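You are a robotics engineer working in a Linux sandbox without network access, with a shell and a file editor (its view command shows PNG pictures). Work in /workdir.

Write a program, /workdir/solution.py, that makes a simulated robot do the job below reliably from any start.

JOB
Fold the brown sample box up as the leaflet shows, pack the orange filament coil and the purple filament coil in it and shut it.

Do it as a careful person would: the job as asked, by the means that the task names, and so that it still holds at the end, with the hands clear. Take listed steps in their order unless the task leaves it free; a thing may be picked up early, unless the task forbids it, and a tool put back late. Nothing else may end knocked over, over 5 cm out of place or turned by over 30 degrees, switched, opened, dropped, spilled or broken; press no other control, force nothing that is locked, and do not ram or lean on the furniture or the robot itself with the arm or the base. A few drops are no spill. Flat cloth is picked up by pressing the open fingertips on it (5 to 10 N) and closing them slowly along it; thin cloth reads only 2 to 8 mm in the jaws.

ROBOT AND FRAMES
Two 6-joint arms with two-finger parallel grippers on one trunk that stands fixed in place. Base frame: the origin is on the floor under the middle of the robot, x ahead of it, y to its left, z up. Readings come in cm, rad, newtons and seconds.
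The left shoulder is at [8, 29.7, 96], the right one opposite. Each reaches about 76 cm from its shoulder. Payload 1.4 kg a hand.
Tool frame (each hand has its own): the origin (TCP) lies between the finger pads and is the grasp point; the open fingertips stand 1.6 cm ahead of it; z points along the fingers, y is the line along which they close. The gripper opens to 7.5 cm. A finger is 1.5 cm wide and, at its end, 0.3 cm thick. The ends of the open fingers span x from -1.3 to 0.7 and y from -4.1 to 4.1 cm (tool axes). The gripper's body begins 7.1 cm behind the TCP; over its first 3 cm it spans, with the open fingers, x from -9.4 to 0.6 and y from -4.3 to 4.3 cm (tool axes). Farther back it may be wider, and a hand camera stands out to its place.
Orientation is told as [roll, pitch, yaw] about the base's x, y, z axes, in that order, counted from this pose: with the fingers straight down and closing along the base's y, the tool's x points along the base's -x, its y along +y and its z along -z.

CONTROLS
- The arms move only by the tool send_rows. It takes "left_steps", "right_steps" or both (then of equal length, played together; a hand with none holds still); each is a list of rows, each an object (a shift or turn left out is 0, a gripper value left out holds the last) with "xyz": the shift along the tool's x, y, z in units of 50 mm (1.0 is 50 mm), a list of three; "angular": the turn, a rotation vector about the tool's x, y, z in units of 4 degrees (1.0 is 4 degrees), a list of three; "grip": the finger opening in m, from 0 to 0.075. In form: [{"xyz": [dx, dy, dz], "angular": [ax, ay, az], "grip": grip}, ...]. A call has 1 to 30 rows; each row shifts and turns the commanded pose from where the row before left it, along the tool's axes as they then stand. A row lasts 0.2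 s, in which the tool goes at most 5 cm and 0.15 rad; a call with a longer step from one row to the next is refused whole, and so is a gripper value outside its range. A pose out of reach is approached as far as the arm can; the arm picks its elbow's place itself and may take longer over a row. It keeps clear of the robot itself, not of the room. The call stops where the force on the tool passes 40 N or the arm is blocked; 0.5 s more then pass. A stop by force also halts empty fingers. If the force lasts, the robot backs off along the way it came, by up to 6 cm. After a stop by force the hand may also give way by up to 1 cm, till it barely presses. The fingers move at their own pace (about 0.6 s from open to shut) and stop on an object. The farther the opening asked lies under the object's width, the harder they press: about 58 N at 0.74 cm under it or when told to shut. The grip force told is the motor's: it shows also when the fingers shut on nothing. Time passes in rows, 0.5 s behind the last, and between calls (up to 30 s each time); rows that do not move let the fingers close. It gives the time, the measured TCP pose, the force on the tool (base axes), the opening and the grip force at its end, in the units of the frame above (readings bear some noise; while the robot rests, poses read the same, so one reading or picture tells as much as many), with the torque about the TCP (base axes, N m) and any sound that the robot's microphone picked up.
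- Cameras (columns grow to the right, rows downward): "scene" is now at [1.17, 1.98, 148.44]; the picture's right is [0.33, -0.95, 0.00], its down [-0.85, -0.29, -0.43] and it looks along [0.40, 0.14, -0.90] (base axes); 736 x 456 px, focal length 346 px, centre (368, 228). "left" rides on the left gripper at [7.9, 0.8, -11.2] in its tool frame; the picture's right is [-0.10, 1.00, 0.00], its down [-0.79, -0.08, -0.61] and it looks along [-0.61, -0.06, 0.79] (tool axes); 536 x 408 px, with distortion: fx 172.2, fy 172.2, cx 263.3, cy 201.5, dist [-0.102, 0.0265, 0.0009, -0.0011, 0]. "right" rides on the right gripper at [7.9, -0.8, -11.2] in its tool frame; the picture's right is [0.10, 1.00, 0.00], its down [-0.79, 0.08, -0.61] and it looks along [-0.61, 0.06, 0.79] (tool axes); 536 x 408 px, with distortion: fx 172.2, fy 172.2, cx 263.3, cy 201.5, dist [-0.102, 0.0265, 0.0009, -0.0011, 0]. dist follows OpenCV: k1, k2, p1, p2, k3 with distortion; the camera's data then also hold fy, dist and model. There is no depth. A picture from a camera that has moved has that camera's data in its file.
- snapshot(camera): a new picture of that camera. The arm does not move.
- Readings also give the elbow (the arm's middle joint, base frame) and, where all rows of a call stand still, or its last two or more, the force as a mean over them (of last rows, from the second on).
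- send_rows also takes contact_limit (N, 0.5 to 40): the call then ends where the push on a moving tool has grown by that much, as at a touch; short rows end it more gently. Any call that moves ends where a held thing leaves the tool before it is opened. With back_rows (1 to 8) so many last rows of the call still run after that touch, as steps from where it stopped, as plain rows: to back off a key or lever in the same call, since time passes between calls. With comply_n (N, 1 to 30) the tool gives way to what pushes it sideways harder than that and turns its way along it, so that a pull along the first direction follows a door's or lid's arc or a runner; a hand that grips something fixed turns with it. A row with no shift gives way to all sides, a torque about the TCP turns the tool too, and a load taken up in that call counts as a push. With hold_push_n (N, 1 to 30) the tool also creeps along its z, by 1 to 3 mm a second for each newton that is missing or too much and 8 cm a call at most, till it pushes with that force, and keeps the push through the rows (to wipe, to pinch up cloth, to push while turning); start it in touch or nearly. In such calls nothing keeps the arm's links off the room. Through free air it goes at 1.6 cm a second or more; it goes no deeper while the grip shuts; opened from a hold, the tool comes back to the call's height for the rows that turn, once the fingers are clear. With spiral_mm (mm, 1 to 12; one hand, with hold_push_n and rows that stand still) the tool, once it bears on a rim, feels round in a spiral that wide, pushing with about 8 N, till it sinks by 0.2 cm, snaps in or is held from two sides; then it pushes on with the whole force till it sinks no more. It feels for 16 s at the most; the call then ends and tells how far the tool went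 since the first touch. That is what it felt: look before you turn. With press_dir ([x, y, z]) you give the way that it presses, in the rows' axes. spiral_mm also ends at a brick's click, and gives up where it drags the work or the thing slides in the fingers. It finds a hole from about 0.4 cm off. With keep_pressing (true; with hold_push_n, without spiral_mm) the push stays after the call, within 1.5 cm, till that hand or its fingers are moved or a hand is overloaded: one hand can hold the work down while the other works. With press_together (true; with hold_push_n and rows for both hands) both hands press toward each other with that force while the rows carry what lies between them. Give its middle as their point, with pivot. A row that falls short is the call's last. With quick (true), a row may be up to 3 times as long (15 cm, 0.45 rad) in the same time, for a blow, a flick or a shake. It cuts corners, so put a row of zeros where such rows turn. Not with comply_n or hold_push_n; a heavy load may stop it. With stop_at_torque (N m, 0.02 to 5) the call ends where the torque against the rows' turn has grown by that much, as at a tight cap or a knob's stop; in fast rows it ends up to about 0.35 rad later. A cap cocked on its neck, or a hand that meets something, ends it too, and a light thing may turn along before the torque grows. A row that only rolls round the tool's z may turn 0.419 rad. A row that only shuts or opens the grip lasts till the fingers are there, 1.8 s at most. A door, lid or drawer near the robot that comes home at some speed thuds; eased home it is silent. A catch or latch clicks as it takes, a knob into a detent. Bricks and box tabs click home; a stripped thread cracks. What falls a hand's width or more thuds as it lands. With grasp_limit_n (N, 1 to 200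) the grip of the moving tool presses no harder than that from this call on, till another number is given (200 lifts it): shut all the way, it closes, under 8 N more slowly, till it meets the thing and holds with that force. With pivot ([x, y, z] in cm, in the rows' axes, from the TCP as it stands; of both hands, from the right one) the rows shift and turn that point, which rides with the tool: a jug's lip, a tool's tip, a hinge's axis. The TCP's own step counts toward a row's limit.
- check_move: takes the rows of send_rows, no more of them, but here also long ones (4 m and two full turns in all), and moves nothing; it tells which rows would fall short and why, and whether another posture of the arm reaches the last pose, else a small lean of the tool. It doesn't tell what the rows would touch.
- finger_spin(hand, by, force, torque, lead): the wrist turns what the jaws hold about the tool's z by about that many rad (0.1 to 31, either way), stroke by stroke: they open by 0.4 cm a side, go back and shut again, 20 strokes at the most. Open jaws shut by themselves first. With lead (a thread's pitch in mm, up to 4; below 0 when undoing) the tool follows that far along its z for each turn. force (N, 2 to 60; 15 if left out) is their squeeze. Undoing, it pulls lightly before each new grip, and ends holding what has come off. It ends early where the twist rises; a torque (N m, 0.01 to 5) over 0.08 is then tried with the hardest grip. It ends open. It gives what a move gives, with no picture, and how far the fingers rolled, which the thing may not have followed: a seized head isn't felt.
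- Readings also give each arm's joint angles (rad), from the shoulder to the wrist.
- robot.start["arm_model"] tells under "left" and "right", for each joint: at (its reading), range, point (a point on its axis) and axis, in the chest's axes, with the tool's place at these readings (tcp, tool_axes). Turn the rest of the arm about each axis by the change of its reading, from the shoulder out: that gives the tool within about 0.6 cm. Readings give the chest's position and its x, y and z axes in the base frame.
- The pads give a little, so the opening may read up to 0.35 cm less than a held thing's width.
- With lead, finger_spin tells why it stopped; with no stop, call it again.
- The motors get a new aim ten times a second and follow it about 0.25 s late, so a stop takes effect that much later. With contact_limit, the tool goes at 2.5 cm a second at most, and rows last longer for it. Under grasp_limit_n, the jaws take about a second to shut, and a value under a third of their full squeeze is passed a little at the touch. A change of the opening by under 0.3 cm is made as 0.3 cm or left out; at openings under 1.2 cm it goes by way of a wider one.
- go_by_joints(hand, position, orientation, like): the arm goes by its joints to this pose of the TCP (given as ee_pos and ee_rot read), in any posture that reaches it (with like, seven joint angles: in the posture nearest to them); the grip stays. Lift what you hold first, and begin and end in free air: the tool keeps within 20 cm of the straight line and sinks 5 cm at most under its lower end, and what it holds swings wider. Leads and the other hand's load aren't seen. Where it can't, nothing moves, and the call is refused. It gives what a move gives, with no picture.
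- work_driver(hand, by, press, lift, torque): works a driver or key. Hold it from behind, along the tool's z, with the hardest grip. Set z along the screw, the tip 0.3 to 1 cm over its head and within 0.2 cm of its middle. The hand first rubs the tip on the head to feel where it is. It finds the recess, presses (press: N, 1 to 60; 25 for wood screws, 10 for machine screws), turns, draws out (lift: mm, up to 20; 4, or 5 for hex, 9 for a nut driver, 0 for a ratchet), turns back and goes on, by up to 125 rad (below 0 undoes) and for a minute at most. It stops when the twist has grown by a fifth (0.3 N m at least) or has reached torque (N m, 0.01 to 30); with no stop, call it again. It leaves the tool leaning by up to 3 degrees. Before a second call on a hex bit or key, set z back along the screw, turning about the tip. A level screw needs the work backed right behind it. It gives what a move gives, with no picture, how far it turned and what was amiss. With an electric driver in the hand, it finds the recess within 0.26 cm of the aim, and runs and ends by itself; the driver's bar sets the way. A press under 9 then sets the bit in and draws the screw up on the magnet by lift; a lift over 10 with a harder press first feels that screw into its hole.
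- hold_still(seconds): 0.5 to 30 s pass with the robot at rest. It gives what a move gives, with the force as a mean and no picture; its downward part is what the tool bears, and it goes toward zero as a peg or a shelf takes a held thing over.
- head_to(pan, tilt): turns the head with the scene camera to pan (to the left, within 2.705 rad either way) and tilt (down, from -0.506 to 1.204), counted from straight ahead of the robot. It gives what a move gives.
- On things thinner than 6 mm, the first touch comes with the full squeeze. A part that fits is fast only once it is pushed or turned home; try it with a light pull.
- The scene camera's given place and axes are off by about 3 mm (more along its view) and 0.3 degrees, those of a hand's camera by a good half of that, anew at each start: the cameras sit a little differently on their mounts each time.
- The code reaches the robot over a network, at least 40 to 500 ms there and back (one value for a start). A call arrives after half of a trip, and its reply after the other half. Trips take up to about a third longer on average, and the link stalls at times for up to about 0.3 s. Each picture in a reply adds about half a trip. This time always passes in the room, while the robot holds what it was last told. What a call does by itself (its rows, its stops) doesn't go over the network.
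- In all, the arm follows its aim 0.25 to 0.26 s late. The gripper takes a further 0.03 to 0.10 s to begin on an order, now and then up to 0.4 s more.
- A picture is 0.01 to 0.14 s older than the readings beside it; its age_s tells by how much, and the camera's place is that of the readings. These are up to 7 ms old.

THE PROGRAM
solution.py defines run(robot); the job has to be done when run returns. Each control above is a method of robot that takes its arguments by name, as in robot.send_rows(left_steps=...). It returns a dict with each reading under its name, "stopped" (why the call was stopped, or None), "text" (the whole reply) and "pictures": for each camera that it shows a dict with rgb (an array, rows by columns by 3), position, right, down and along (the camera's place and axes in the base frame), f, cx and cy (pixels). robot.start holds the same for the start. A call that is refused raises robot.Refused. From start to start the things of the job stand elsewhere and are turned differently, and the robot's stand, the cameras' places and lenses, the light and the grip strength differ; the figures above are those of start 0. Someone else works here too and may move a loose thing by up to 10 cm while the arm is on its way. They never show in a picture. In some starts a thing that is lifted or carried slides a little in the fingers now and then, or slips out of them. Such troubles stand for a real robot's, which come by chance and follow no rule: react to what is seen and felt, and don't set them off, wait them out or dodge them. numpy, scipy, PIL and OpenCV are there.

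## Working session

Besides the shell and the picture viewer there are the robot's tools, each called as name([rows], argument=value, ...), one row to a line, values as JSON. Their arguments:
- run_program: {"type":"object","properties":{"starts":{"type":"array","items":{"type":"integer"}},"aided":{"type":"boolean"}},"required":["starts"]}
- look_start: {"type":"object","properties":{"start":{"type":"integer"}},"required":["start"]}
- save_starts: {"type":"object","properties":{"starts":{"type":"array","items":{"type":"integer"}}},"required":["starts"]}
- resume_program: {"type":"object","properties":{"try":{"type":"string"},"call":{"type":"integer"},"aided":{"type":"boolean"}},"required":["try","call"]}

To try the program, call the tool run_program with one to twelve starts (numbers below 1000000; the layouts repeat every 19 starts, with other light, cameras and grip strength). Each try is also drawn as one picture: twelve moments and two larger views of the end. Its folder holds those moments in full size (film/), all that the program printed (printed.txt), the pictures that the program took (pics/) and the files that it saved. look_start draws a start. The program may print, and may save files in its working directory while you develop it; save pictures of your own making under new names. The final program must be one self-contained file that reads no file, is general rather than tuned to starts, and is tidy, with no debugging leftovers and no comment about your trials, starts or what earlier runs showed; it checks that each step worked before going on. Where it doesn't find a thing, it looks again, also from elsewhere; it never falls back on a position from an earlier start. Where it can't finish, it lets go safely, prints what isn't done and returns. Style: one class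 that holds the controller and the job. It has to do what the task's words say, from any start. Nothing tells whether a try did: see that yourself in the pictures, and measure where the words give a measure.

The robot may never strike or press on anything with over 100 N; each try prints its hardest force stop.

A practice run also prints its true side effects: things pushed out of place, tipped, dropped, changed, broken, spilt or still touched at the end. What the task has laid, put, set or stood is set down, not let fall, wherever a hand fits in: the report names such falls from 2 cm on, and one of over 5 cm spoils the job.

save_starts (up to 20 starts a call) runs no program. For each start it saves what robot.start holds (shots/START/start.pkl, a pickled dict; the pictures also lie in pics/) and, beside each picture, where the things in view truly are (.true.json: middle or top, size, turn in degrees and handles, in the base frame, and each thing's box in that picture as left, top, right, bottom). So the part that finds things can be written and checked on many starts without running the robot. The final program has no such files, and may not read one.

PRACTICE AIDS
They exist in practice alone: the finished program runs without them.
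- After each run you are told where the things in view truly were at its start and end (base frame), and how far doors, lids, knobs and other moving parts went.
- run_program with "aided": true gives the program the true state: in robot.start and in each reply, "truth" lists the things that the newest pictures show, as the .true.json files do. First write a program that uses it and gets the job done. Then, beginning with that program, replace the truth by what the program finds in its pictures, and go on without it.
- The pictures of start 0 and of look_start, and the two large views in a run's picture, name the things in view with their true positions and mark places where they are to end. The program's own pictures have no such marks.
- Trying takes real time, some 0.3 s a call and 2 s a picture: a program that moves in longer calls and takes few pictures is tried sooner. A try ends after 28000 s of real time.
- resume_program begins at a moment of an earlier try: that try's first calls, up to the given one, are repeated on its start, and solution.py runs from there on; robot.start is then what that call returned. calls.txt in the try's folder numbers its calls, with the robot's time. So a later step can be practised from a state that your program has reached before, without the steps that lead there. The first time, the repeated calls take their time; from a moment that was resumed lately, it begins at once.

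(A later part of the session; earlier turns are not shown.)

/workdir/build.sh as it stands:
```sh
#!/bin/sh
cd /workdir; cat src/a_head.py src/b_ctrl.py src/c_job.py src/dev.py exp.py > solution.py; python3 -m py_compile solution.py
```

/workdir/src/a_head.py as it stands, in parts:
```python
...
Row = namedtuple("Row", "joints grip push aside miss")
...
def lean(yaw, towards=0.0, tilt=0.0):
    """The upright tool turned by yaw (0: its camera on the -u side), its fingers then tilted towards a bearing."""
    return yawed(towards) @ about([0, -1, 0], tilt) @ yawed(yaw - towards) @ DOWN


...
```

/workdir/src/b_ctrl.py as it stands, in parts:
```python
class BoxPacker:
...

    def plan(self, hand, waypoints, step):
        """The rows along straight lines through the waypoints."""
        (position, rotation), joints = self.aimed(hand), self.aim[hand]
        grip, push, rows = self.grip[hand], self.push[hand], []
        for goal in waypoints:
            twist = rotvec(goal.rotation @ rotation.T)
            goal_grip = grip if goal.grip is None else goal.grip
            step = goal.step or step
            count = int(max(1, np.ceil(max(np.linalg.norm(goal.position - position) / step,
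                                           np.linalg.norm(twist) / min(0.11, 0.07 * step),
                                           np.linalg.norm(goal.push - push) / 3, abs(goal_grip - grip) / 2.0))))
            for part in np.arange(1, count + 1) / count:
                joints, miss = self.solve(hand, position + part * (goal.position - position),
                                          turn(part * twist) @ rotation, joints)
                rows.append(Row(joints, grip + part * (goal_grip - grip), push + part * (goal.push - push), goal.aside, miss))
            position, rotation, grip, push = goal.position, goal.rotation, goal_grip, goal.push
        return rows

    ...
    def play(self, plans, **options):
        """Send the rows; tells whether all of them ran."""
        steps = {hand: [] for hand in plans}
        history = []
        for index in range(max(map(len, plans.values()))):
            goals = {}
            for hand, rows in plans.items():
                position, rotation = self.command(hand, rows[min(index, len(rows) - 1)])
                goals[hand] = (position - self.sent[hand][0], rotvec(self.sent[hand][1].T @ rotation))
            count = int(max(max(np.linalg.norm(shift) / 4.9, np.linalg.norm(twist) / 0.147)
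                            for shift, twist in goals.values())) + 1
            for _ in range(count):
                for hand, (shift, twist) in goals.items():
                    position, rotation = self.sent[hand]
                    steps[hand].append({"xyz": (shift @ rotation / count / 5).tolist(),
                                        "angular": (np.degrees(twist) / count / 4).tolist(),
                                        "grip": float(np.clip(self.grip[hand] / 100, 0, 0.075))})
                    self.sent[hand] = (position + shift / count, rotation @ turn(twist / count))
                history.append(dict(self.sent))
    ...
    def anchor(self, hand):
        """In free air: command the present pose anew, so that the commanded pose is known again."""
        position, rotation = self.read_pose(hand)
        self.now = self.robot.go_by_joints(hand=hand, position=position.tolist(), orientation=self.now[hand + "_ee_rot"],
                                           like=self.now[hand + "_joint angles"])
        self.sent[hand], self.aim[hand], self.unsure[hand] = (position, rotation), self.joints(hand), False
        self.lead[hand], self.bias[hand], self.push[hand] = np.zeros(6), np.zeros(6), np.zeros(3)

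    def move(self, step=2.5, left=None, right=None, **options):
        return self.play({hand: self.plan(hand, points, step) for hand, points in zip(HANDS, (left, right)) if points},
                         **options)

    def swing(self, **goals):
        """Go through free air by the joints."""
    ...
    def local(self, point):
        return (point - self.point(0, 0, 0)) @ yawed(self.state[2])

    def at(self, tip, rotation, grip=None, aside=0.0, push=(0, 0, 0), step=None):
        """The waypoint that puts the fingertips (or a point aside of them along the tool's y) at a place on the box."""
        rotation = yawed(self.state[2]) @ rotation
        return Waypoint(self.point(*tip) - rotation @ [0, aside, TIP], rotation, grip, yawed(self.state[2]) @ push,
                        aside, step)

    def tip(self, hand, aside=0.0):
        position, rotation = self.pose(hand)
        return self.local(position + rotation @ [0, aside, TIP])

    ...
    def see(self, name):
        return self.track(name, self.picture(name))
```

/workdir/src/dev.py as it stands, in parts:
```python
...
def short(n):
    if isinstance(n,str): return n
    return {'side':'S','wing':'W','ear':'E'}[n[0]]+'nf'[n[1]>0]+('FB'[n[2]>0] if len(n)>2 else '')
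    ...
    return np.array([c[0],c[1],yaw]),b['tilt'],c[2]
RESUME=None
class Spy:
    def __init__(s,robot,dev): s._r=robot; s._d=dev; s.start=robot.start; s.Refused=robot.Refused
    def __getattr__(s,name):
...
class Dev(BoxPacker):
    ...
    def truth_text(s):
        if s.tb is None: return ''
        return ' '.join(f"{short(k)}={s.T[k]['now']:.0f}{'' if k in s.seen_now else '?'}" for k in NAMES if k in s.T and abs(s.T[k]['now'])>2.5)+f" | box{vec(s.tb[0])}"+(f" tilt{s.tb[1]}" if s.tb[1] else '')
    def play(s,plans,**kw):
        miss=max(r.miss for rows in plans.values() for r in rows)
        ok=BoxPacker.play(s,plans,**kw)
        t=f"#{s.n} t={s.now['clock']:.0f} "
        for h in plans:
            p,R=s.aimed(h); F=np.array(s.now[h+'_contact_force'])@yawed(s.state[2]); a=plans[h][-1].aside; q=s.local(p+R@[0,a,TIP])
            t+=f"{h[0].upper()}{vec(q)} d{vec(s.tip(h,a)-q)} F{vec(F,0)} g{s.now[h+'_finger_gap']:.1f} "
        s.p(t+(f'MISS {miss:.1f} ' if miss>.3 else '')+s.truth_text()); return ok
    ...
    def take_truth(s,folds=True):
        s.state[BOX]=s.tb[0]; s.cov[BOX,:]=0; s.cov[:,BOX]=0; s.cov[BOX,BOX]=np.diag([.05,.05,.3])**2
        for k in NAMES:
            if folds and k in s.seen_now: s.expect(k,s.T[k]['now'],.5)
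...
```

View /workdir/runs/011_start18/film.png

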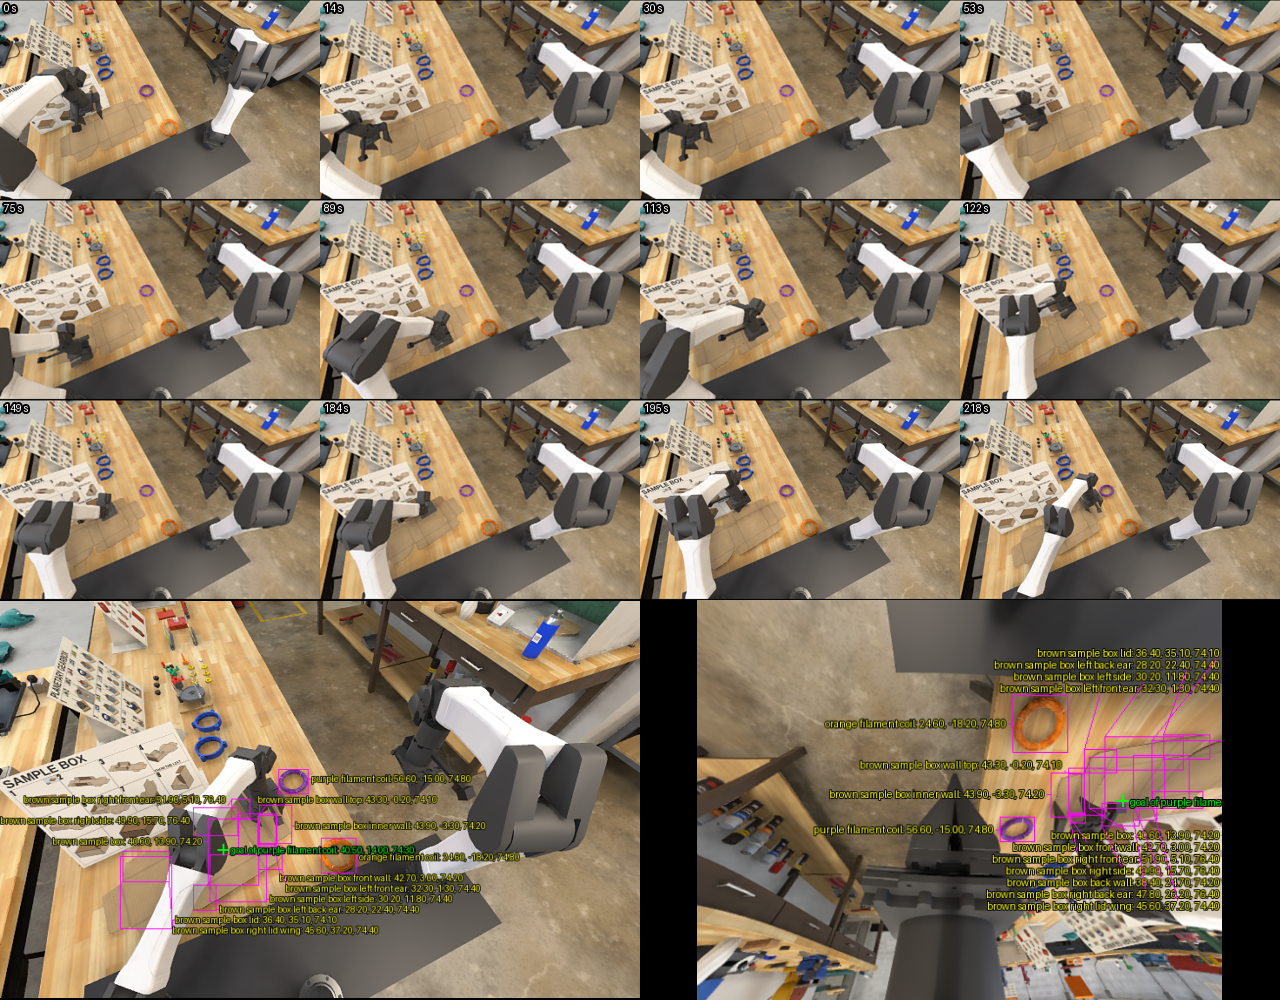

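```bash
cd /workdir && for s in 12 16; do echo == $s; grep -E "PRY|shut|roll|TEXT" runs/011_start$s/trace.txt | cut -c1-110 | head -24; done; grep -n -B1 -A12 "" runs/009_start18/trace.txt | sed -n 1,0p; tail -22 runs/009_start18/trace.txt | cut -c1-140
```

```text
== 12
PRY flap 22 26
     shut outer 4.55,-0.10 inner -2.09,0.20 gap 6.65 grip 20.6 angle 0.7
     roll outer 1.54,1.89 inner -0.29,0.73 gap 2.17 grip 0.1 angle 3.6
PRY ('wing', 1) 22 26
     shut outer 4.46,-0.59 inner -2.22,-0.21 gap 6.69 grip 20.0 angle 0.3
     roll outer 2.17,1.80 inner -0.11,0.51 gap 2.62 grip 0.0 angle 3.2
PRY ('wing', -1) 22 26
     shut outer 5.85,-0.21 inner -0.84,-0.14 gap 6.69 grip 20.1 angle 0.2
     roll outer 4.47,2.54 inner 1.79,0.48 gap 3.38 grip 0.1 angle 4.9
PRY ('side', -1) 22 26
     shut outer 5.69,0.11 inner 0.08,0.30 gap 5.62 grip 19.3 angle 0.3
   TEXT left hand OOR: row 2 (row 2: the arm would meet the robot's body; short by 1.0 cm and 0.052 rad)
     roll outer 5.80,0.35 inner 0.86,0.38 gap 4.94 grip 16.0 angle 2.4
   TEXT left hand OOR: row 4 (row 4: the arm would meet the robot's body; short by 0.4 cm and 0.017 rad)
   TEXT left hand OOR: row 4 (row 4: the arm would meet the robot's body; short by 0.4 cm and 0.017 rad)
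     shut outer 5.80,0.28 inner -0.16,0.61 gap 5.97 grip 0.0 angle -0.0
   TEXT left hand OOR: row 7 (row 7: the arm would meet the robot's body; short by 0.3 cm and 0.017 rad)
     roll outer 4.58,0.48 inner 1.84,0.37 gap 2.74 grip 0.5 angle 0.0
   TEXT left hand OOR: row 6 (row 6: the arm would meet the robot's body; short by 0.3 cm and 0.0 rad)
     shut outer 6.53,0.09 inner -0.77,0.29 gap 7.3 grip 5.5 angle 0.1
   TEXT left hand OOR: row 1 (row 1: the arm would meet the robot's body; short by 1.5 cm and 0.07 rad)
     roll outer 5.88,0.09 inner -0.85,0.30 gap 6.73 grip 7.1 angle 0.1
   TEXT left hand OOR: row 7 (row 7: the arm would meet the robot's body; short by 0.5 cm and 0.017 rad)
     shut outer 5.76,0.10 inner -0.81,0.31 gap 6.57 grip 10.3 angle 0.1
== 16
PRY flap 10 22
   TEXT stopped in row 1 (left hand): the force on the tool passed its limit at 40 N (the readings are from af
     shut outer 5.02,0.31 inner -1.89,0.55 gap 6.91 grip 1.4 angle 0.2
     roll outer 2.43,2.29 inner -0.45,0.57 gap 3.35 grip 0.0 angle 6.7
PRY ('wing', 1) 10 22
   TEXT stopped in row 1 (left hand): the force on the tool passed its limit at 40 N (the readings are from af
     shut outer 5.48,0.31 inner -1.71,0.55 gap 7.2 grip 0.0 angle 0.3
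     roll outer 2.32,2.11 inner -0.60,0.54 gap 3.31 grip 0.0 angle 0.2
PRY ('wing', -1) 10 22
   TEXT left hand OOR: row 6 (row 6: the arm would meet the robot's body; short by 0.5 cm and 0.017 rad)
     shut outer 5.28,0.20 inner -0.97,0.47 gap 6.26 grip 0.1 angle 0.4
   TEXT left hand OOR: row 5 (row 5: the arm would meet the robot's body; short by 0.7 cm and 0.035 rad)
     roll outer 5.03,0.53 inner 0.24,0.37 gap 4.79 grip 10.5 angle 4.2
PRY ('side', -1) 10 22
     shut outer 6.43,-0.18 inner -0.62,0.11 gap 7.06 grip 10.5 angle 0.2
     roll outer 2.13,2.20 inner -0.06,0.62 gap 2.7 grip 0.1 angle 0.2
     shut outer 5.79,0.36 inner 1.29,0.45 gap 4.5 grip 8.9 angle 1.8
   TEXT stopped in row 4 (left hand): the force on the tool passed its limit at 40 N (the readings are from af
     roll outer 5.73,0.54 inner 1.37,0.48 gap 4.36 grip 0.1 angle 0.0
     shut outer 5.77,0.39 inner 1.23,0.48 gap 4.54 grip 6.3 angle 1.9
     roll outer 2.12,0.52 inner 2.12,0.52 gap 0.0 grip 32.2 angle -0.0
     shut outer 5.79,0.30 inner 0.57,0.40 gap 5.22 grip 6.2 angle 1.5
     roll outer 2.15,1.05 inner 1.85,0.78 gap 0.4 grip 0.1 angle -0.0
PRY ('side', 1) 10 22
1:#1 t=3 L(-3.2,12.1,10.0) d(-0.3,-0.1,-0.1) F(5,-2,-0) g0.0  | box(40.6,9.7,4.5)
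   outer (-14.36,-0.15,01) inner (-6.91,-0.18,0.36) grip 0.0 Sn 0.2
#21 t=42 L(-6.7,0,-2.0) d(-0.4,-0.2,2.2) F(-4,1,25) g6.0  | box(38.8,9.4,3.3)
   outer (-13.81,-0.10,00) inner (-7.83,-0.17,0.22) grip 11.9 Sn 0.2
#22 t=43 L(-6.6,0,-2.0) d(-1.1,-0.1,2.2) F(-7,-0,18) g6.0 Sn=7 | box(38.8,9.4,3.4)
   outer (-13.66,05,0.66) inner (-7.72,-0.11,0.23) grip 10.2 Sn 7.1
#23 t=44 L(-6.7,0,-2.0) d(-1.0,-0.2,2.3) F(-8,0,17) g5.9 Sn=11 | box(38.8,9.4,3.4)
   outer (-13.54,-0.15,1.05) inner (-7.65,-0.21,0.29) grip 9.1 Sn 10.6
#24 t=45 L(-6.7,0,-2.0) d(-1.0,-0.2,2.3) F(-7,1,16) g5.9 Sn=14 | box(38.8,9.4,3.4)
   outer (-13.50,-0.17,1.40) inner (-7.65,-0.24,0.33) grip 8.6 Sn 13.9
#25 t=46 L(-6.7,0,-2.0) d(-0.7,-0.2,2.1) F(-4,1,13) g4.4 Sn=1 | box(38.7,9.4,3.1)
   outer (-12.36,-0.20,1.38) inner (-8.09,-0.22,0.33) grip 0.0 Sn 1.4
#26 see left share 0.58 (0.1s) est  (39.2,9.5,3.7) TRUE Sn=1 | box(38.7,9.4,3.1)
#27 t=48 L(-6.7,0,3.0) d(0,0.2,-0.2) F(3,-5,-3) g7.5 Sn=1 | box(38.5,9.3,3.1)
TRY 22 -2.8 (-25,)
#29 t=52 L(-6.7,0,-2.8) d(-0.3,-0.1,2.9) F(-2,1,32) g7.5 Sn=1 | box(38.5,9.3,3.1)
   outer (-14.46,00,-0.15) inner (-6.99,-0.08,0.14) grip 0.1 Sn 1.4
#30 t=57 L(-6.7,0,-2.8) d(-0.5,-0.1,2.9) F(-7,0,32) g5.8 Sn=1 | box(38.0,9.3,2.9)
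   outer (-13.86,01,-0.09) inner (-8.11,-0.11,0.10) grip 18.4 Sn 1.4
#31 t=59 L(-6.6,0,-2.8) d(-1.2,0,3.0) F(-4,1,14) g5.4 Sn=32 | box(38.0,9.3,2.9)
   outer (-12.75,-0.08,2.82) inner (-7.95,-0.07,0.30) grip 18.3 Sn 32.1
#32 see left share 0.35 (0.1s) est  (38.5,9.3,3.1) TRUE Sn=32 | box(38.0,9.3,2.9)
#33 see scene share 0.47 (0.1s) est  (38.4,9.3,3.2) TRUE Sn=32 | box(38.0,9.3,2.9)
```

```bash
cd /workdir && python3 - <<'E'
import re
s=open('src/b_ctrl.py').read()
s=s.replace("""            count = int(max(1, np.ceil(max(np.linalg.norm(goal.position - position) / step,
                                           np.linalg.norm(twist) / min(0.11, 0.07 * step),
                                           np.linalg.norm(goal.push - push) / 3, abs(goal_grip - grip) / 2.0))))""",
"""            count = int(max(1, np.ceil(max(np.linalg.norm(goal.position - position) / step,
                                           np.linalg.norm(twist) / min(0.11, 0.07 * step),
                                           np.linalg.norm(goal.push - push) / 4, abs(goal_grip - grip) / 2.0))))
            count = 1 if step > 50 else count""")
s=s.replace("""            step = goal.step or step
""","""            step = goal.step or usual
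""").replace("def plan(self, hand, waypoints, step):","def plan(self, hand, waypoints, usual):")
s=s.replace("""count = int(max(max(np.linalg.norm(shift) / 4.9, np.linalg.norm(twist) / 0.147)
                            for shift, twist in goals.values())) + 1""","""count = int(max(max(np.linalg.norm(shift) / 4.9, np.linalg.norm(twist) / 0.147)
                            for shift, twist in goals.values()) / (3 if options.get("quick") else 1)) + 1""")
open('src/b_ctrl.py','w').write(s)
s=open('src/dev.py').read()
s=s.replace("RESUME=None\n","RESUME=None\nSTART=int((re.findall(r'start(\\d+)',os.getcwd()) or [0])[-1])\n")
open('src/dev.py','w').write(s)
E
cat > exp.py <<'E'
def calib(d):
    d.take_truth()
    for k in range(2):
        d.swing(left=d.at((-3,12+3*k,10-4*k),lean(-10-40*k,-30,15+20*k),0))
        d.see('left')
def ang(d,name):
    if name=='inner': return d.T['inner']['now']+d.T['top']['now']
    return d.T[name]['now']
def rest(d,t=2):
    d.now=d.robot.hold_still(seconds=t); d.p(f'   REST {t}',d.truth_text())
class Hinge:
    def __init__(s,d,name,crease,b,L,yaw):
        s.d,s.name,s.b,s.L,s.yaw=d,name,b,L,yaw
        s.e=np.array([np.cos(np.radians(b)),np.sin(np.radians(b)),0]); s.c=np.array([*crease,0.]); s.sg=-np.sign(lean(yaw)[:,1]@s.e)
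    def P(s,roll,out,w,g,f=0,grip=None,step=None,mid=False):
        p=s.d.at(s.c+s.e*out+[0,0,w],lean(s.yaw,s.b,roll),g if grip is None else grip,s.sg*g/2,(0,0,-f),step)
        return p._replace(aside=0) if mid else p
    def tips(s,tag=''):
        d=s.d; g=d.now['left_finger_gap']; o,i=d.tip('left',-s.sg*g/2),d.tip('left',s.sg*g/2); t=d.tb[0]; sh=d.local(np.array([t[0],t[1],74]))
        d.p(f"     {tag} outer {(o-s.c-sh)@s.e:.2f},{o[2]:.2f} inner {(i-s.c-sh)@s.e:.2f},{i[2]:.2f} gap {g} grip {d.now['left_grip_force']} Fz {d.now['left_contact_force'][2]:.0f} moved {sh@s.e:.1f} angle {ang(d,s.name):.1f}"); return g
def pry(d,h,V,passes=2):
    P,L=h.P,h.L; F=V['F']; d.take_truth(); d.p('PRY',h.name)
    d.swing(left=P(-2,-1,8,7.5)); res=[]
    for k in range(passes):
        d.take_truth(); th=ang(d,h.name); Lc=L*np.cos(np.radians(th)); top=L*np.sin(np.radians(th))
        if th>17: break
        d0=min(7.5-Lc-.7,V['d0']); g=Lc+.7+d0
        d.move(left=[P(-2,-d0,2+top,g)]); d.see('left')
        d.move(step=.8,left=[P(-2.3,-d0,1.2,g),P(-2.3,-d0,.3,g),P(-2.3,-d0,.3,g,F,mid=True)]); h.tips('down')
        R=30 if th<3 else 42
        rolls=list(np.linspace(-2.3,R,int(np.ceil((R+2.3)/V['rate']))+1)[1:])
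        if V['mode']=='limit':
            d.play({'left':[Row(d.aim['left'],0,d.push['left'],0,0)]},grasp_limit_n=12); g=h.tips('shut')
            d.move(left=[P(r,g*-1+Lc,.3,g,F,0,99) for r in rolls]); g=h.tips('roll'); d.grip['left']=g
        else:
            g1=Lc+V['short']
            d.move(left=[P(-2.3,-V['short'],.3,g1,F,mid=True,step=99)]); h.tips('shut')
            d.move(left=[P(r,-V['short'],.3,g1,F,g1-.35*(i>0),99) for i,r in enumerate(rolls)],quick=V['rate']>9); h.tips('roll')
        a=ang(d,h.name)
        d.move(step=1.5,left=[P(R,-.3,.6,7.5),P(R*.7,-.5,4,7.5),P(-2,-1,5,7.5)],grasp_limit_n=200); h.tips('free')
        res.append(f'{a:.0f}>{ang(d,h.name):.0f}')
        if d.unsure['left']: d.anchor('left')
    print(short(h.name),' '.join(res),end=' | ')
def clamp(d,h,A,T):
    P,L=h.P,h.L; d.take_truth(); th=ang(d,h.name); s,c=np.sin(np.radians(th)),np.cos(np.radians(th))
    def Q(roll,r,a,g,f=0):
        a=np.radians(a); return d.at(h.c+h.e*r*np.cos(a)+[0,0,r*np.sin(a)+.15],lean(h.yaw,h.b,roll),g,0,(0,0,-f))
    if th<55:
        h0=L*s-.5; out=L*c+.8-7
        d.move(left=[P(0,out,7,7)]); d.see('left'); d.move(step=1.5,left=[P(0,out,.6,7)])
        path=[]
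        for a in np.arange(th,90,8):
            a=np.radians(a); g=min(h0/np.tan(a)+.3,L*c+.3); path.append(P(0,L*np.cos(a)-g,max(L*np.sin(a)-h0,.5),g,2,step=99))
        path.append(Q(0,L-h0,90,0,2)); r=L-h0
    else:
        r=3.2; t=np.clip(th-90,-10,40)
        d.move(left=[Q(t,9,t+90,6)]); d.move(step=1.5,left=[Q(t,r,t+90,6)]); path=[Q(t,r,t+90,0,2)]
    d.move(step=1,left=path); h.tips('clamp')
    d.move(step=1,left=[Q(a-90,r,a,0,3) for a in np.linspace(90 if th<55 else t+90,A,4)]); h.tips('over')
    if T: rest(d,T)
    a=ang(d,h.name)
    d.move(step=1,left=[Q(A-90,r,A,3),Q((A-90)*.7,r+1,A-15,7),Q((A-90)*.5,8,A-25,7),Q(0,9,90,7)]); h.tips('free'); b=ang(d,h.name)
    rest(d,4); print(f'{a:.0f}({T}s)>{b:.0f}>{ang(d,h.name):.0f}',end=' ')
    if d.unsure['left']: d.anchor('left')
def experiment(d):
    d.swing(right=d.at((25,-38,22),lean(0),0))
    calib(d)
    V=dict(F=15,mode='pos',d0=1.0,rate=7,short=.1)
    V.update({18:dict(mode='limit',d0=.6),37:{},56:dict(rate=17),75:dict(F=7),94:dict(rate=3),113:dict(short=.5,d0=1.4)}[START])
    pry(d,Hinge(d,'flap',(0,29.29),90,5.01,0),V)
    pry(d,Hinge(d,('wing',1),(7.2,23),0,5,-90),V)
    pry(d,Hinge(d,('side',-1),(-7.65,3),180,5.8,-90),V)
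    h=Hinge(d,('side',1),(7.65,3),0,5.8,-90)
    pry(d,h,V,3)
    if ang(d,h.name)>14:
        for A,T in ([(90,0),(90,10),(110,0),(130,0),(130,10)] if START%2 else [(90,20),(90,0),(120,3),(135,3)]): clamp(d,h,A,T)
E
./build.sh
```

```text
(no output)
```

run_program(starts=[18,37,56,75,94,113], aided=true)

```text
start 18: the program ran to its end; ended at 247 s after 93 calls; force stops 0; side effects: none; picture: runs/012_start18/film.png
truly, at the start (base frame, cm): brown sample box middle [40.6, 9.7, 74.1], turned 4.0 degrees; orange filament coil middle [24.6, -18.2, 74.8], turned -127.0 degrees; brown sample box inside top [40.6, 9.9, 74.3], turned 4.0 degrees; purple filament coil middle [56.6, -15.0, 74.8], turned 155.0 degrees; brown sample box back wall middle [39.8, 20.8, 74.1], turned to -0.0 degrees (shut 90.0, open 0.0); brown sample box left back ear middle [29.3, 19.6, 74.1], turned to 0.0 degrees (shut 90.0, open 0.0); brown sample box left side middle [30.1, 8.9, 74.1], turned to -0.0 degrees (shut 90.0, open 0.0); brown sample box lid middle [38.9, 31.3, 74.1], turned to 0.0 degrees (shut 90.0, open 0.0); brown sample box left lid wing middle [29.5, 30.9, 74.1], turned to 0.0 degrees (shut 90.0, open 0.0); brown sample box right back ear middle [50.3, 21.3, 74.1], turned to 0.0 degrees (shut 90.0, open 0.0); brown sample box right side middle [51.2, 10.5, 74.1], turned to -0.0 degrees (shut 90.0, open 0.0); brown sample box front wall middle [41.5, -1.3, 74.1], turned to -0.0 degrees (shut 90.0, open 0.0); brown sample box left front ear middle [31.0, -1.8, 74.1], turned to -0.0 degrees (shut 90.0, open 0.0); brown sample box right lid wing middle [48.3, 32.4, 74.1], turned to 0.0 degrees (shut 90.0, open 0.0); brown sample box wall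 top middle [41.7, -4.5, 74.1], turned to -0.0 degrees (shut 90.0, open 0.0); brown sample box right front ear middle [52.0, -0.2, 74.1], turned to -0.0 degrees (shut 90.0, open 0.0)
truly, at the end (base frame, cm): brown sample box middle [32.2, 10.2, 74.1], turned 1.0 degrees; orange filament coil middle [24.6, -18.2, 74.8], turned -127.0 degrees; brown sample box inside top [32.2, 10.3, 74.3], turned 1.0 degrees; purple filament coil middle [56.6, -15.0, 74.8], turned 155.0 degrees; brown sample box right side middle [40.5, 10.2, 77.0], turned to 77.2 degrees (shut 90.0, open 0.0); brown sample box right back ear middle [40.5, 21.0, 77.0], turned to -1.2 degrees (shut 90.0, open 0.0); brown sample box back wall middle [32.1, 21.3, 74.1], turned to -0.0 degrees (shut 90.0, open 0.0); brown sample box right front ear middle [40.7, -0.5, 77.0], turned to -1.2 degrees (shut 90.0, open 0.0); brown sample box front wall middle [32.3, -0.9, 74.2], turned to 0.0 degrees (shut 90.0, open 0.0); brown sample box right lid wing middle [41.5, 32.2, 74.5], turned to 8.4 degrees (shut 90.0, open 0.0); brown sample box left side middle [21.9, 10.1, 75.3], turned to 23.3 degrees (shut 90.0, open 0.0); brown sample box wall top middle [32.4, -4.1, 74.2], turned to -0.0 degrees (shut 90.0, open 0.0); brown sample box left back ear middle [21.8, 20.8, 75.3], turned to 0.1 degrees (shut 90.0, open 0.0); brown sample box lid middle [32.1, 31.8, 74.1], turned to 0.0 degrees (shut 90.0, open 0.0); brown sample box inner wall middle [32.4, -7.3, 74.2], turned to 0.0 degrees (shut 90.0, open 0.0); brown sample box left front ear middle [22.0, -0.7, 75.3], turned to -0.1 degrees (shut 90.0, open 0.0)
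truly, parts that move: brown sample box back wall turns from 90 (shut) to 0 (open) degrees: -0 at the start, -0.1 to 0.7 on the way, -0 at the end; brown sample box left back ear turns from 90 (shut) to 0 (open) degrees: 0 at the start, 0 to 0.1 on the way, 0.1 at the end; brown sample box left side turns from 90 (shut) to 0 (open) degrees: -0 at the start, -0 to 56.4 on the way, 23.3 at the end; brown sample box lid turns from 90 (shut) to 0 (open) degrees: 0 at the start, -0.2 to 0.1 on the way, 0 at the end; brown sample box left lid wing turns from 90 (shut) to 0 (open) degrees: 0 at the start, 0 to 0.3 on the way, 0.3 at the end; brown sample box right back ear turns from 90 (shut) to 0 (open) degrees: 0 at the start, -1.2 to 0.2 on the way, -1.2 at the end; brown sample box right side turns from 90 (shut) to 0 (open) degrees: -0 at the start, -0 to 135.3 on the way, 77.2 at the end; brown sample box front wall turns from 90 (shut) to 0 (open) degrees: -0 at the start, -0 to 0.4 on the way, 0 at the end
flap 11>11 55>23 | Wf 4>4 8>8 | Sn 11>11 56>24 | Sf 2>2 10>10 55>23 | 88(20s)>51>51 89(0s)>51>51 112(3s)>63>63 135(3s)>77>77

start 37: the program ran to its end; ended at 213 s after 99 calls; force stops 0; side effects: none; picture: runs/012_start37/film.png
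truly, at the start (base frame, cm): brown sample box middle [40.6, 9.7, 74.1], turned 4.0 degrees; orange filament coil middle [24.6, -18.2, 74.8], turned -127.0 degrees; brown sample box inside top [40.6, 9.9, 74.3], turned 4.0 degrees; purple filament coil middle [56.6, -15.0, 74.8], turned 155.0 degrees; brown sample box lid flap middle [38.2, 41.3, 74.1], turned to 0.0 degrees (shut 90.0, open 0.0); brown sample box left lid wing middle [29.5, 30.9, 74.1], turned to 0.0 degrees (shut 90.0, open 0.0); brown sample box lid middle [38.9, 31.3, 74.1], turned to 0.0 degrees (shut 90.0, open 0.0); brown sample box right lid wing middle [48.3, 32.4, 74.1], turned to 0.0 degrees (shut 90.0, open 0.0); leaflet middle [61.8, 34.1, 87.3], turned -86.0 degrees; brown sample box back wall middle [39.8, 20.8, 74.1], turned to -0.0 degrees (shut 90.0, open 0.0); third computer middle [11.5, 81.0, 82.6], turned 150.0 degrees; brown sample box left back ear middle [29.3, 19.6, 74.1], turned to 0.0 degrees (shut 90.0, open 0.0); brown sample box right back ear middle [50.3, 21.3, 74.1], turned to 0.0 degrees (shut 90.0, open 0.0)
truly, at the end (base frame, cm): brown sample box middle [30.7, 9.3, 74.2], turned 4.0 degrees; orange filament coil middle [24.6, -18.2, 74.8], turned -127.0 degrees; brown sample box inside top [30.7, 9.5, 74.3], turned 4.0 degrees; purple filament coil middle [56.6, -15.0, 74.8], turned 155.0 degrees; brown sample box right side middle [38.9, 9.9, 77.0], turned to 77.2 degrees (shut 90.0, open 0.0); brown sample box right back ear middle [38.2, 20.6, 77.0], turned to 0.3 degrees (shut 90.0, open 0.0); brown sample box right front ear middle [39.7, -0.9, 77.0], turned to 0.1 degrees (shut 90.0, open 0.0); brown sample box back wall middle [29.9, 20.3,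 74.2], turned to -0.0 degrees (shut 90.0, open 0.0); brown sample box front wall middle [31.5, -1.8, 74.2], turned to 0.1 degrees (shut 90.0, open 0.0); brown sample box left side middle [20.3, 8.6, 75.3], turned to 22.4 degrees (shut 90.0, open 0.0); brown sample box right lid wing middle [38.5, 31.9, 74.5], turned to 10.2 degrees (shut 90.0, open 0.0); brown sample box wall top middle [31.7, -5.0, 74.2], turned to -0.0 degrees (shut 90.0, open 0.0); brown sample box left back ear middle [19.6, 19.3, 75.3], turned to 0.1 degrees (shut 90.0, open 0.0); brown sample box lid middle [29.1, 30.9, 74.1], turned to 0.0 degrees (shut 90.0, open 0.0); brown sample box inner wall middle [31.9, -8.2, 74.2], turned to -0.1 degrees (shut 90.0, open 0.0); brown sample box left front ear middle [21.1, -2.2, 75.3], turned to 0.9 degrees (shut 90.0, open 0.0)
truly, parts that move: brown sample box lid flap turns from 90 (shut) to 0 (open) degrees: 0 at the start, 0 to 60.4 on the way, 27.1 at the end; brown sample box left lid wing turns from 90 (shut) to 0 (open) degrees: 0 at the start, 0 to 0.4 on the way, 0.4 at the end; brown sample box lid turns from 90 (shut) to 0 (open) degrees: 0 at the start, -0.9 to 0.7 on the way, 0 at the end; brown sample box right lid wing turns from 90 (shut) to 0 (open) degrees: 0 at the start, 0 to 33.3 on the way, 10.2 at the end; brown sample box back wall turns from 90 (shut) to 0 (open) degrees: -0 at the start, -0.2 to 0.7 on the way, -0 at the end; brown sample box left back ear turns from 90 (shut) to 0 (open) degrees: 0 at the start, 0 to 0.3 on the way, 0.1 at the end; brown sample box right back ear turns from 90 (shut) to 0 (open) degrees: 0 at the start, 0 to 1 on the way, 0.3 at the end; brown sample box inner wall turns from 90 (shut)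 to 0 (open) degrees: -0 at the start, -0.1 to -0 on the way, -0.1 at the end
flap 35>12 60>27 | Wf 0>0 33>10 | Sn 33>10 56>23 | Sf 0>0 9>9 54>22 | 90(0s)>47>47 89(10s)>51>51 103(0s)>54>54 119(0s)>61>61 131(10s)>77>77

start 56: the program ran to its end; ended at 191 s after 93 calls; force stops 0; side effects: none; picture: runs/012_start56/film.png
truly, at the start (base frame, cm): brown sample box middle [40.6, 9.7, 74.1], turned 4.0 degrees; orange filament coil middle [24.6, -18.2, 74.8], turned -127.0 degrees; brown sample box inside top [40.6, 9.9, 74.3], turned 4.0 degrees; purple filament coil middle [56.6, -15.0, 74.8], turned 155.0 degrees; brown sample box left back ear middle [29.3, 19.6, 74.1], turned to 0.0 degrees (shut 90.0, open 0.0); brown sample box left side middle [30.1, 8.9, 74.1], turned to -0.0 degrees (shut 90.0, open 0.0); brown sample box back wall middle [39.8, 20.8, 74.1], turned to -0.0 degrees (shut 90.0, open 0.0); brown sample box left front ear middle [31.0, -1.8, 74.1], turned to -0.0 degrees (shut 90.0, open 0.0); brown sample box inner wall middle [42.0, -7.7, 74.1], turned to -0.0 degrees (shut 90.0, open 0.0); brown sample box left lid wing middle [29.5, 30.9, 74.1], turned to 0.0 degrees (shut 90.0, open 0.0); brown sample box wall top middle [41.7, -4.5, 74.1], turned to -0.0 degrees (shut 90.0, open 0.0); brown sample box lid middle [38.9, 31.3, 74.1], turned to 0.0 degrees (shut 90.0, open 0.0); brown sample box front wall middle [41.5, -1.3, 74.1], turned to -0.0 degrees (shut 90.0, open 0.0); brown sample box right back ear middle [50.3, 21.3, 74.1], turned to 0.0 degrees (shut 90.0, open 0.0); brown sample box right side middle [51.2, 10.5, 74.1], turned to -0.0 degrees (shut 90.0, open 0.0); brown sample box right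 lid wing middle [48.3, 32.4, 74.1], turned to 0.0 degrees (shut 90.0, open 0.0)
truly, at the end (base frame, cm): brown sample box middle [27.9, 9.9, 74.1], turned 0.0 degrees; orange filament coil middle [24.6, -18.2, 74.8], turned -127.0 degrees; brown sample box inside top [27.9, 10.1, 74.3], turned 0.0 degrees; purple filament coil middle [56.6, -15.0, 74.8], turned 155.0 degrees; brown sample box right side middle [36.2, 9.8, 77.0], turned to 77.3 degrees (shut 90.0, open 0.0); brown sample box right back ear middle [36.3, 20.6, 77.0], turned to -1.3 degrees (shut 90.0, open 0.0); brown sample box right front ear middle [36.1, -0.9, 77.0], turned to -1.3 degrees (shut 90.0, open 0.0); brown sample box back wall middle [28.0, 21.0, 74.1], turned to 0.0 degrees (shut 90.0, open 0.0); brown sample box front wall middle [27.8, -1.2, 74.2], turned to 0.1 degrees (shut 90.0, open 0.0); brown sample box left side middle [17.5, 10.0, 75.3], turned to 22.9 degrees (shut 90.0, open 0.0); brown sample box right lid wing middle [37.5, 31.8, 74.3], turned to 3.2 degrees (shut 90.0, open 0.0); brown sample box wall top middle [27.8, -4.4, 74.2], turned to -0.0 degrees (shut 90.0, open 0.0); brown sample box left back ear middle [17.6, 20.7, 75.3], turned to 0.1 degrees (shut 90.0, open 0.0); brown sample box lid middle [28.1, 31.5, 74.1], turned to -0.0 degrees (shut 90.0, open 0.0); brown sample box inner wall middle [27.7, -7.6, 74.2], turned to -0.1 degrees (shut 90.0, open 0.0); brown sample box left front ear middle [17.5, -0.8, 75.3], turned to -0.1 degrees (shut 90.0, open 0.0)
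truly, parts that move: brown sample box left back ear turns from 90 (shut) to 0 (open) degrees: 0 at the start, 0 to 0.3 on the way, 0.1 at the end; brown sample box left side turns from 90 (shut) to 0 (open) degrees: -0 at the start, -0 to 55.8 on the way, 22.9 at the end; brown sample box back wall turns from 90 (shut) to 0 (open) degrees: -0 at the start, -0.9 to 0.6 on the way, 0 at the end; brown sample box left front ear turns from 90 (shut) to 0 (open) degrees: -0 at the start, -0.1 to 0.2 on the way, -0.1 at the end; brown sample box inner wall turns from 90 (shut) to 0 (open) degrees: -0 at the start, -0.1 to -0 on the way, -0.1 at the end; brown sample box left lid wing turns from 90 (shut) to 0 (open) degrees: 0 at the start, 0 to 0.6 on the way, 0.6 at the end; brown sample box wall top turns from 90 (shut) to 0 (open) degrees: -0 at the start, -0.1 to -0 on the way, -0 at the end; brown sample box lid turns from 90 (shut) to 0 (open) degrees: 0 at the start, -0.3 to 0.7 on the way, -0 at the end
flap 34>11 56>24 | Wf 3>3 3>3 | Sn 34>11 56>24 | Sf 1>1 6>6 50>20 | 81(20s)>46>46 85(0s)>48>48 113(3s)>64>64 136(3s)>77>77

start 75: the program ran to its end; ended at 112 s after 63 calls; force stops 0; side effects: none; picture: runs/012_start75/film.png
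truly, at the start (base frame, cm): brown sample box middle [40.6, 9.7, 74.1], turned 4.0 degrees; orange filament coil middle [24.6, -18.2, 74.8], turned -127.0 degrees; brown sample box inside top [40.6, 9.9, 74.3], turned 4.0 degrees; purple filament coil middle [56.6, -15.0, 74.8], turned 155.0 degrees; brown sample box inner wall middle [42.0, -7.7, 74.1], turned to -0.0 degrees (shut 90.0, open 0.0); brown sample box wall top middle [41.7, -4.5, 74.1], turned to -0.0 degrees (shut 90.0, open 0.0); brown sample box lid flap middle [38.2, 41.3, 74.1], turned to 0.0 degrees (shut 90.0, open 0.0); brown sample box left lid wing middle [29.5, 30.9, 74.1], turned to 0.0 degrees (shut 90.0, open 0.0); brown sample box front wall middle [41.5, -1.3, 74.1], turned to -0.0 degrees (shut 90.0, open 0.0); brown sample box left front ear middle [31.0, -1.8, 74.1], turned to -0.0 degrees (shut 90.0, open 0.0); brown sample box lid middle [38.9, 31.3, 74.1], turned to 0.0 degrees (shut 90.0, open 0.0); brown sample box right front ear middle [52.0, -0.2, 74.1], turned to -0.0 degrees (shut 90.0, open 0.0); brown sample box right lid wing middle [48.3, 32.4, 74.1], turned to 0.0 degrees (shut 90.0, open 0.0); brown sample box left back ear middle [29.3, 19.6, 74.1], turned to 0.0 degrees (shut 90.0, open 0.0); brown sample box left side middle [30.1, 8.9, 74.1], turned to -0.0 degrees (shut 90.0, open 0.0); brown sample box back wall middle [39.8, 20.8, 74.1], turned to -0.0 degrees (shut 90.0, open 0.0)
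truly, at the end (base frame, cm): brown sample box middle [39.0, 10.0, 74.1], turned 3.0 degrees; orange filament coil middle [24.6, -18.2, 74.8], turned -127.0 degrees; brown sample box inside top [39.0, 10.2, 74.3], turned 3.0 degrees; purple filament coil middle [56.6, -15.0, 74.8], turned 155.0 degrees; brown sample box right side middle [49.5, 10.6, 74.2], turned to 0.1 degrees (shut 90.0, open 0.0); brown sample box right back ear middle [48.9, 21.3, 74.2], turned to 0.4 degrees (shut 90.0, open 0.0); brown sample box back wall middle [38.4, 21.1, 74.2], turned to 0.0 degrees (shut 90.0, open 0.0); brown sample box right front ear middle [50.1, -0.2, 74.2], turned to 0.4 degrees (shut 90.0, open 0.0); brown sample box front wall middle [39.6, -1.1, 74.2], turned to 0.3 degrees (shut 90.0, open 0.0); brown sample box right lid wing middle [47.2, 32.5, 74.2], turned to 1.7 degrees (shut 90.0, open 0.0); brown sample box wall top middle [39.8, -4.3, 74.2], turned to -0.0 degrees (shut 90.0, open 0.0); brown sample box left side middle [28.6, 9.4, 75.1], turned to 19.9 degrees (shut 90.0, open 0.0); brown sample box lid middle [37.8, 31.6, 74.1], turned to -0.0 degrees (shut 90.0, open 0.0); brown sample box left back ear middle [28.0, 20.2, 75.1], turned to 0.1 degrees (shut 90.0, open 0.0); brown sample box inner wall middle [40.0, -7.5, 74.2], turned to -0.1 degrees (shut 90.0, open 0.0); leaflet middle [61.8, 34.1, 87.3], turned -86.0 degrees
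truly, parts that move: brown sample box inner wall turns from 90 (shut) to 0 (open) degrees: -0 at the start, -0.1 to -0 on the way, -0.1 at the end; brown sample box wall top turns from 90 (shut) to 0 (open) degrees: -0 at the start, -0 to -0 on the way, -0 at the end; brown sample box lid flap turns from 90 (shut) to 0 (open) degrees: 0 at the start, 0 to 50.2 on the way, 20.8 at the end; brown sample box left lid wing turns from 90 (shut) to 0 (open) degrees: 0 at the start, 0 to 0.2 on the way, 0.2 at the end; brown sample box front wall turns from 90 (shut) to 0 (open) degrees: -0 at the start, -0 to 0.5 on the way, 0.3 at the end; brown sample box left front ear turns from 90 (shut) to 0 (open) degrees: -0 at the start, -0 to 0.2 on the way, 0.1 at the end; brown sample box lid turns from 90 (shut) to 0 (open) degrees: 0 at the start, -0.3 to 0.4 on the way, -0 at the end; brown sample box right front ear turns from 90 (shut) to 0 (open) degrees: -0 at the start, -0 to 0.4 on the way, 0.4 at the end
flap 7>7 50>21 | Wf 1>1 2>2 | Sn 6>6 49>20 | Sf 0>0 0>0 0>0 |

start 94: the program ran to its end; ended at 204 s after 87 calls; force stops 0; side effects: none; picture: runs/012_start94/film.png
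truly, at the start (base frame, cm): brown sample box middle [40.6, 9.7, 74.1], turned 4.0 degrees; orange filament coil middle [24.6, -18.2, 74.8], turned -127.0 degrees; brown sample box inside top [40.6, 9.9, 74.3], turned 4.0 degrees; purple filament coil middle [56.6, -15.0, 74.8], turned 155.0 degrees; brown sample box inner wall middle [42.0, -7.7, 74.1], turned to -0.0 degrees (shut 90.0, open 0.0); brown sample box left side middle [30.1, 8.9, 74.1], turned to -0.0 degrees (shut 90.0, open 0.0); brown sample box left back ear middle [29.3, 19.6, 74.1], turned to 0.0 degrees (shut 90.0, open 0.0); brown sample box wall top middle [41.7, -4.5, 74.1], turned to -0.0 degrees (shut 90.0, open 0.0); brown sample box left front ear middle [31.0, -1.8, 74.1], turned to -0.0 degrees (shut 90.0, open 0.0); brown sample box back wall middle [39.8, 20.8, 74.1], turned to -0.0 degrees (shut 90.0, open 0.0); brown sample box front wall middle [41.5, -1.3, 74.1], turned to -0.0 degrees (shut 90.0, open 0.0); brown sample box left lid wing middle [29.5, 30.9, 74.1], turned to 0.0 degrees (shut 90.0, open 0.0); brown sample box lid middle [38.9, 31.3, 74.1], turned to 0.0 degrees (shut 90.0, open 0.0); brown sample box right front ear middle [52.0, -0.2, 74.1], turned to -0.0 degrees (shut 90.0, open 0.0); brown sample box right side middle [51.2, 10.5, 74.1], turned to -0.0 degrees (shut 90.0, open 0.0); brown sample box right back ear middle [50.3, 21.3, 74.1], turned to 0.0 degrees (shut 90.0, open 0.0)
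truly, at the end (base frame, cm): brown sample box middle [32.1, 9.7, 74.1], turned 2.0 degrees; orange filament coil middle [24.6, -18.2, 74.8], turned -127.0 degrees; brown sample box inside top [32.1, 9.8, 74.3], turned 2.0 degrees; purple filament coil middle [56.6, -15.0, 74.8], turned 155.0 degrees; brown sample box right side middle [40.4, 9.9, 77.0], turned to 77.2 degrees (shut 90.0, open 0.0); brown sample box right back ear middle [40.1, 20.7, 77.0], turned to -1.3 degrees (shut 90.0, open 0.0); brown sample box right front ear middle [40.7, -0.9, 77.0], turned to -1.2 degrees (shut 90.0, open 0.0); brown sample box back wall middle [31.8, 20.7, 74.1], turned to -0.0 degrees (shut 90.0, open 0.0); brown sample box front wall middle [32.4, -1.4, 74.2], turned to 0.1 degrees (shut 90.0, open 0.0); brown sample box right lid wing middle [40.7, 31.9, 75.1], turned to 26.2 degrees (shut 90.0, open 0.0); brown sample box left side middle [21.8, 9.4, 75.3], turned to 23.5 degrees (shut 90.0, open 0.0); brown sample box wall top middle [32.5, -4.7, 74.2], turned to -0.0 degrees (shut 90.0, open 0.0); brown sample box left back ear middle [21.5, 20.1, 75.3], turned to 0.0 degrees (shut 90.0, open 0.0); brown sample box lid middle [31.5, 31.3, 74.1], turned to 0.0 degrees (shut 90.0, open 0.0); brown sample box inner wall middle [32.6, -7.8, 74.2], turned to -0.1 degrees (shut 90.0, open 0.0); brown sample box left front ear middle [22.1, -1.4, 75.3], turned to -0.0 degrees (shut 90.0, open 0.0)
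truly, parts that move: brown sample box inner wall turns from 90 (shut) to 0 (open) degrees: -0 at the start, -0.1 to -0 on the way, -0.1 at the end; brown sample box left side turns from 90 (shut) to 0 (open) degrees: -0 at the start, -0 to 34.4 on the way, 23.5 at the end; brown sample box left back ear turns from 90 (shut) to 0 (open) degrees: 0 at the start, 0 to 0.1 on the way, 0 at the end; brown sample box wall top turns from 90 (shut) to 0 (open) degrees: -0 at the start, -0.1 to -0 on the way, -0 at the end; brown sample box left front ear turns from 90 (shut) to 0 (open) degrees: -0 at the start, -0 to 0.2 on the way, -0 at the end; brown sample box back wall turns from 90 (shut) to 0 (open) degrees: -0 at the start, -0.5 to 0.3 on the way, -0 at the end; brown sample box front wall turns from 90 (shut) to 0 (open) degrees: -0 at the start, -0 to 0.7 on the way, 0.1 at the end; brown sample box left lid wing turns from 90 (shut) to 0 (open) degrees: 0 at the start, 0 to 0.4 on the way, 0.4 at the end
flap 33>10 56>24 | Wf 36>12 59>26 | Sn 34>11 25>25 | Sf 34>11 57>24 | 91(20s)>52>52 86(0s)>52>52 112(3s)>63>63 135(3s)>77>77

start 113: the program ran to its end; ended at 225 s after 93 calls; force stops 0; side effects: none; picture: runs/012_start113/film.png
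truly, at the start (base frame, cm): brown sample box middle [40.6, 9.7, 74.1], turned 4.0 degrees; orange filament coil middle [24.6, -18.2, 74.8], turned -127.0 degrees; brown sample box inside top [40.6, 9.9, 74.3], turned 4.0 degrees; purple filament coil middle [56.6, -14.9, 74.8], turned 155.0 degrees; brown sample box left side middle [30.1, 8.9, 74.1], turned to -0.0 degrees (shut 90.0, open 0.0); brown sample box left back ear middle [29.3, 19.6, 74.1], turned to 0.0 degrees (shut 90.0, open 0.0); brown sample box back wall middle [39.8, 20.8, 74.1], turned to -0.0 degrees (shut 90.0, open 0.0); brown sample box left front ear middle [31.0, -1.8, 74.1], turned to -0.0 degrees (shut 90.0, open 0.0); brown sample box left lid wing middle [29.5, 30.9, 74.1], turned to 0.0 degrees (shut 90.0, open 0.0); brown sample box front wall middle [41.5, -1.3, 74.1], turned to -0.0 degrees (shut 90.0, open 0.0); brown sample box lid middle [38.9, 31.3, 74.1], turned to 0.0 degrees (shut 90.0, open 0.0); brown sample box right side middle [51.2, 10.6, 74.1], turned to -0.0 degrees (shut 90.0, open 0.0); brown sample box wall top middle [41.7, -4.5, 74.1], turned to -0.0 degrees (shut 90.0, open 0.0); brown sample box right back ear middle [50.3, 21.3, 74.1], turned to 0.0 degrees (shut 90.0, open 0.0); brown sample box inner wall middle [42.0, -7.7, 74.1], turned to -0.0 degrees (shut 90.0, open 0.0); brown sample box right front ear middle [52.0, -0.2, 74.1], turned to -0.0 degrees (shut 90.0, open 0.0)
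truly, at the end (base frame, cm): brown sample box middle [28.5, 10.4, 74.2], turned 4.0 degrees; orange filament coil middle [24.6, -18.2, 74.8], turned -127.0 degrees; brown sample box inside top [28.5, 10.6, 74.3], turned 4.0 degrees; purple filament coil middle [56.6, -14.9, 74.8], turned 155.0 degrees; brown sample box right side middle [36.8, 10.9, 77.0], turned to 77.1 degrees (shut 90.0, open 0.0); brown sample box right back ear middle [36.0, 21.7, 77.0], turned to 0.2 degrees (shut 90.0, open 0.0); brown sample box back wall middle [27.7, 21.4, 74.2], turned to -0.0 degrees (shut 90.0, open 0.0); brown sample box right front ear middle [37.5, 0.2, 77.0], turned to 0.1 degrees (shut 90.0, open 0.0); brown sample box front wall middle [29.2, -0.7, 74.2], turned to 0.0 degrees (shut 90.0, open 0.0); brown sample box left side middle [18.2, 9.7, 75.3], turned to 23.1 degrees (shut 90.0, open 0.0); brown sample box right lid wing middle [36.4, 32.9, 74.4], turned to 7.1 degrees (shut 90.0, open 0.0); brown sample box wall top middle [29.5, -3.9, 74.2], turned to -0.0 degrees (shut 90.0, open 0.0); brown sample box left back ear middle [17.5, 20.4, 75.3], turned to 0.2 degrees (shut 90.0, open 0.0); brown sample box lid middle [27.0, 32.0, 74.1], turned to 0.0 degrees (shut 90.0, open 0.0); brown sample box inner wall middle [29.7, -7.1, 74.2], turned to -0.0 degrees (shut 90.0, open 0.0); brown sample box left front ear middle [18.9, -1.1, 75.3], turned to 0.1 degrees (shut 90.0, open 0.0)
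truly, parts that move: brown sample box left side turns from 90 (shut) to 0 (open) degrees: -0 at the start, -0 to 55.6 on the way, 23.1 at the end; brown sample box left back ear turns from 90 (shut) to 0 (open) degrees: 0 at the start, 0 to 0.4 on the way, 0.2 at the end; brown sample box back wall turns from 90 (shut) to 0 (open) degrees: -0 at the start, -0.3 to 0.5 on the way, -0 at the end; brown sample box left front ear turns from 90 (shut) to 0 (open) degrees: -0 at the start, -0 to 0.3 on the way, 0.1 at the end; brown sample box left lid wing turns from 90 (shut) to 0 (open) degrees: 0 at the start, 0 to 0.4 on the way, 0.4 at the end; brown sample box front wall turns from 90 (shut) to 0 (open) degrees: -0 at the start, -0 to 0.5 on the way, 0 at the end; brown sample box lid turns from 90 (shut) to 0 (open) degrees: 0 at the start, -0.3 to 0.2 on the way, 0 at the end; brown sample box right side turns from 90 (shut) to 0 (open) degrees: -0 at the start, -0 to 130.5 on the way, 77.1 at the end
flap 1>2 38>14 | Wf 5>5 7>7 | Sn 36>12 56>24 | Sf 8>8 29>19 | 89(0s)>47>47 87(10s)>49>49 106(0s)>54>54 122(0s)>63>63 130(10s)>77>77
```

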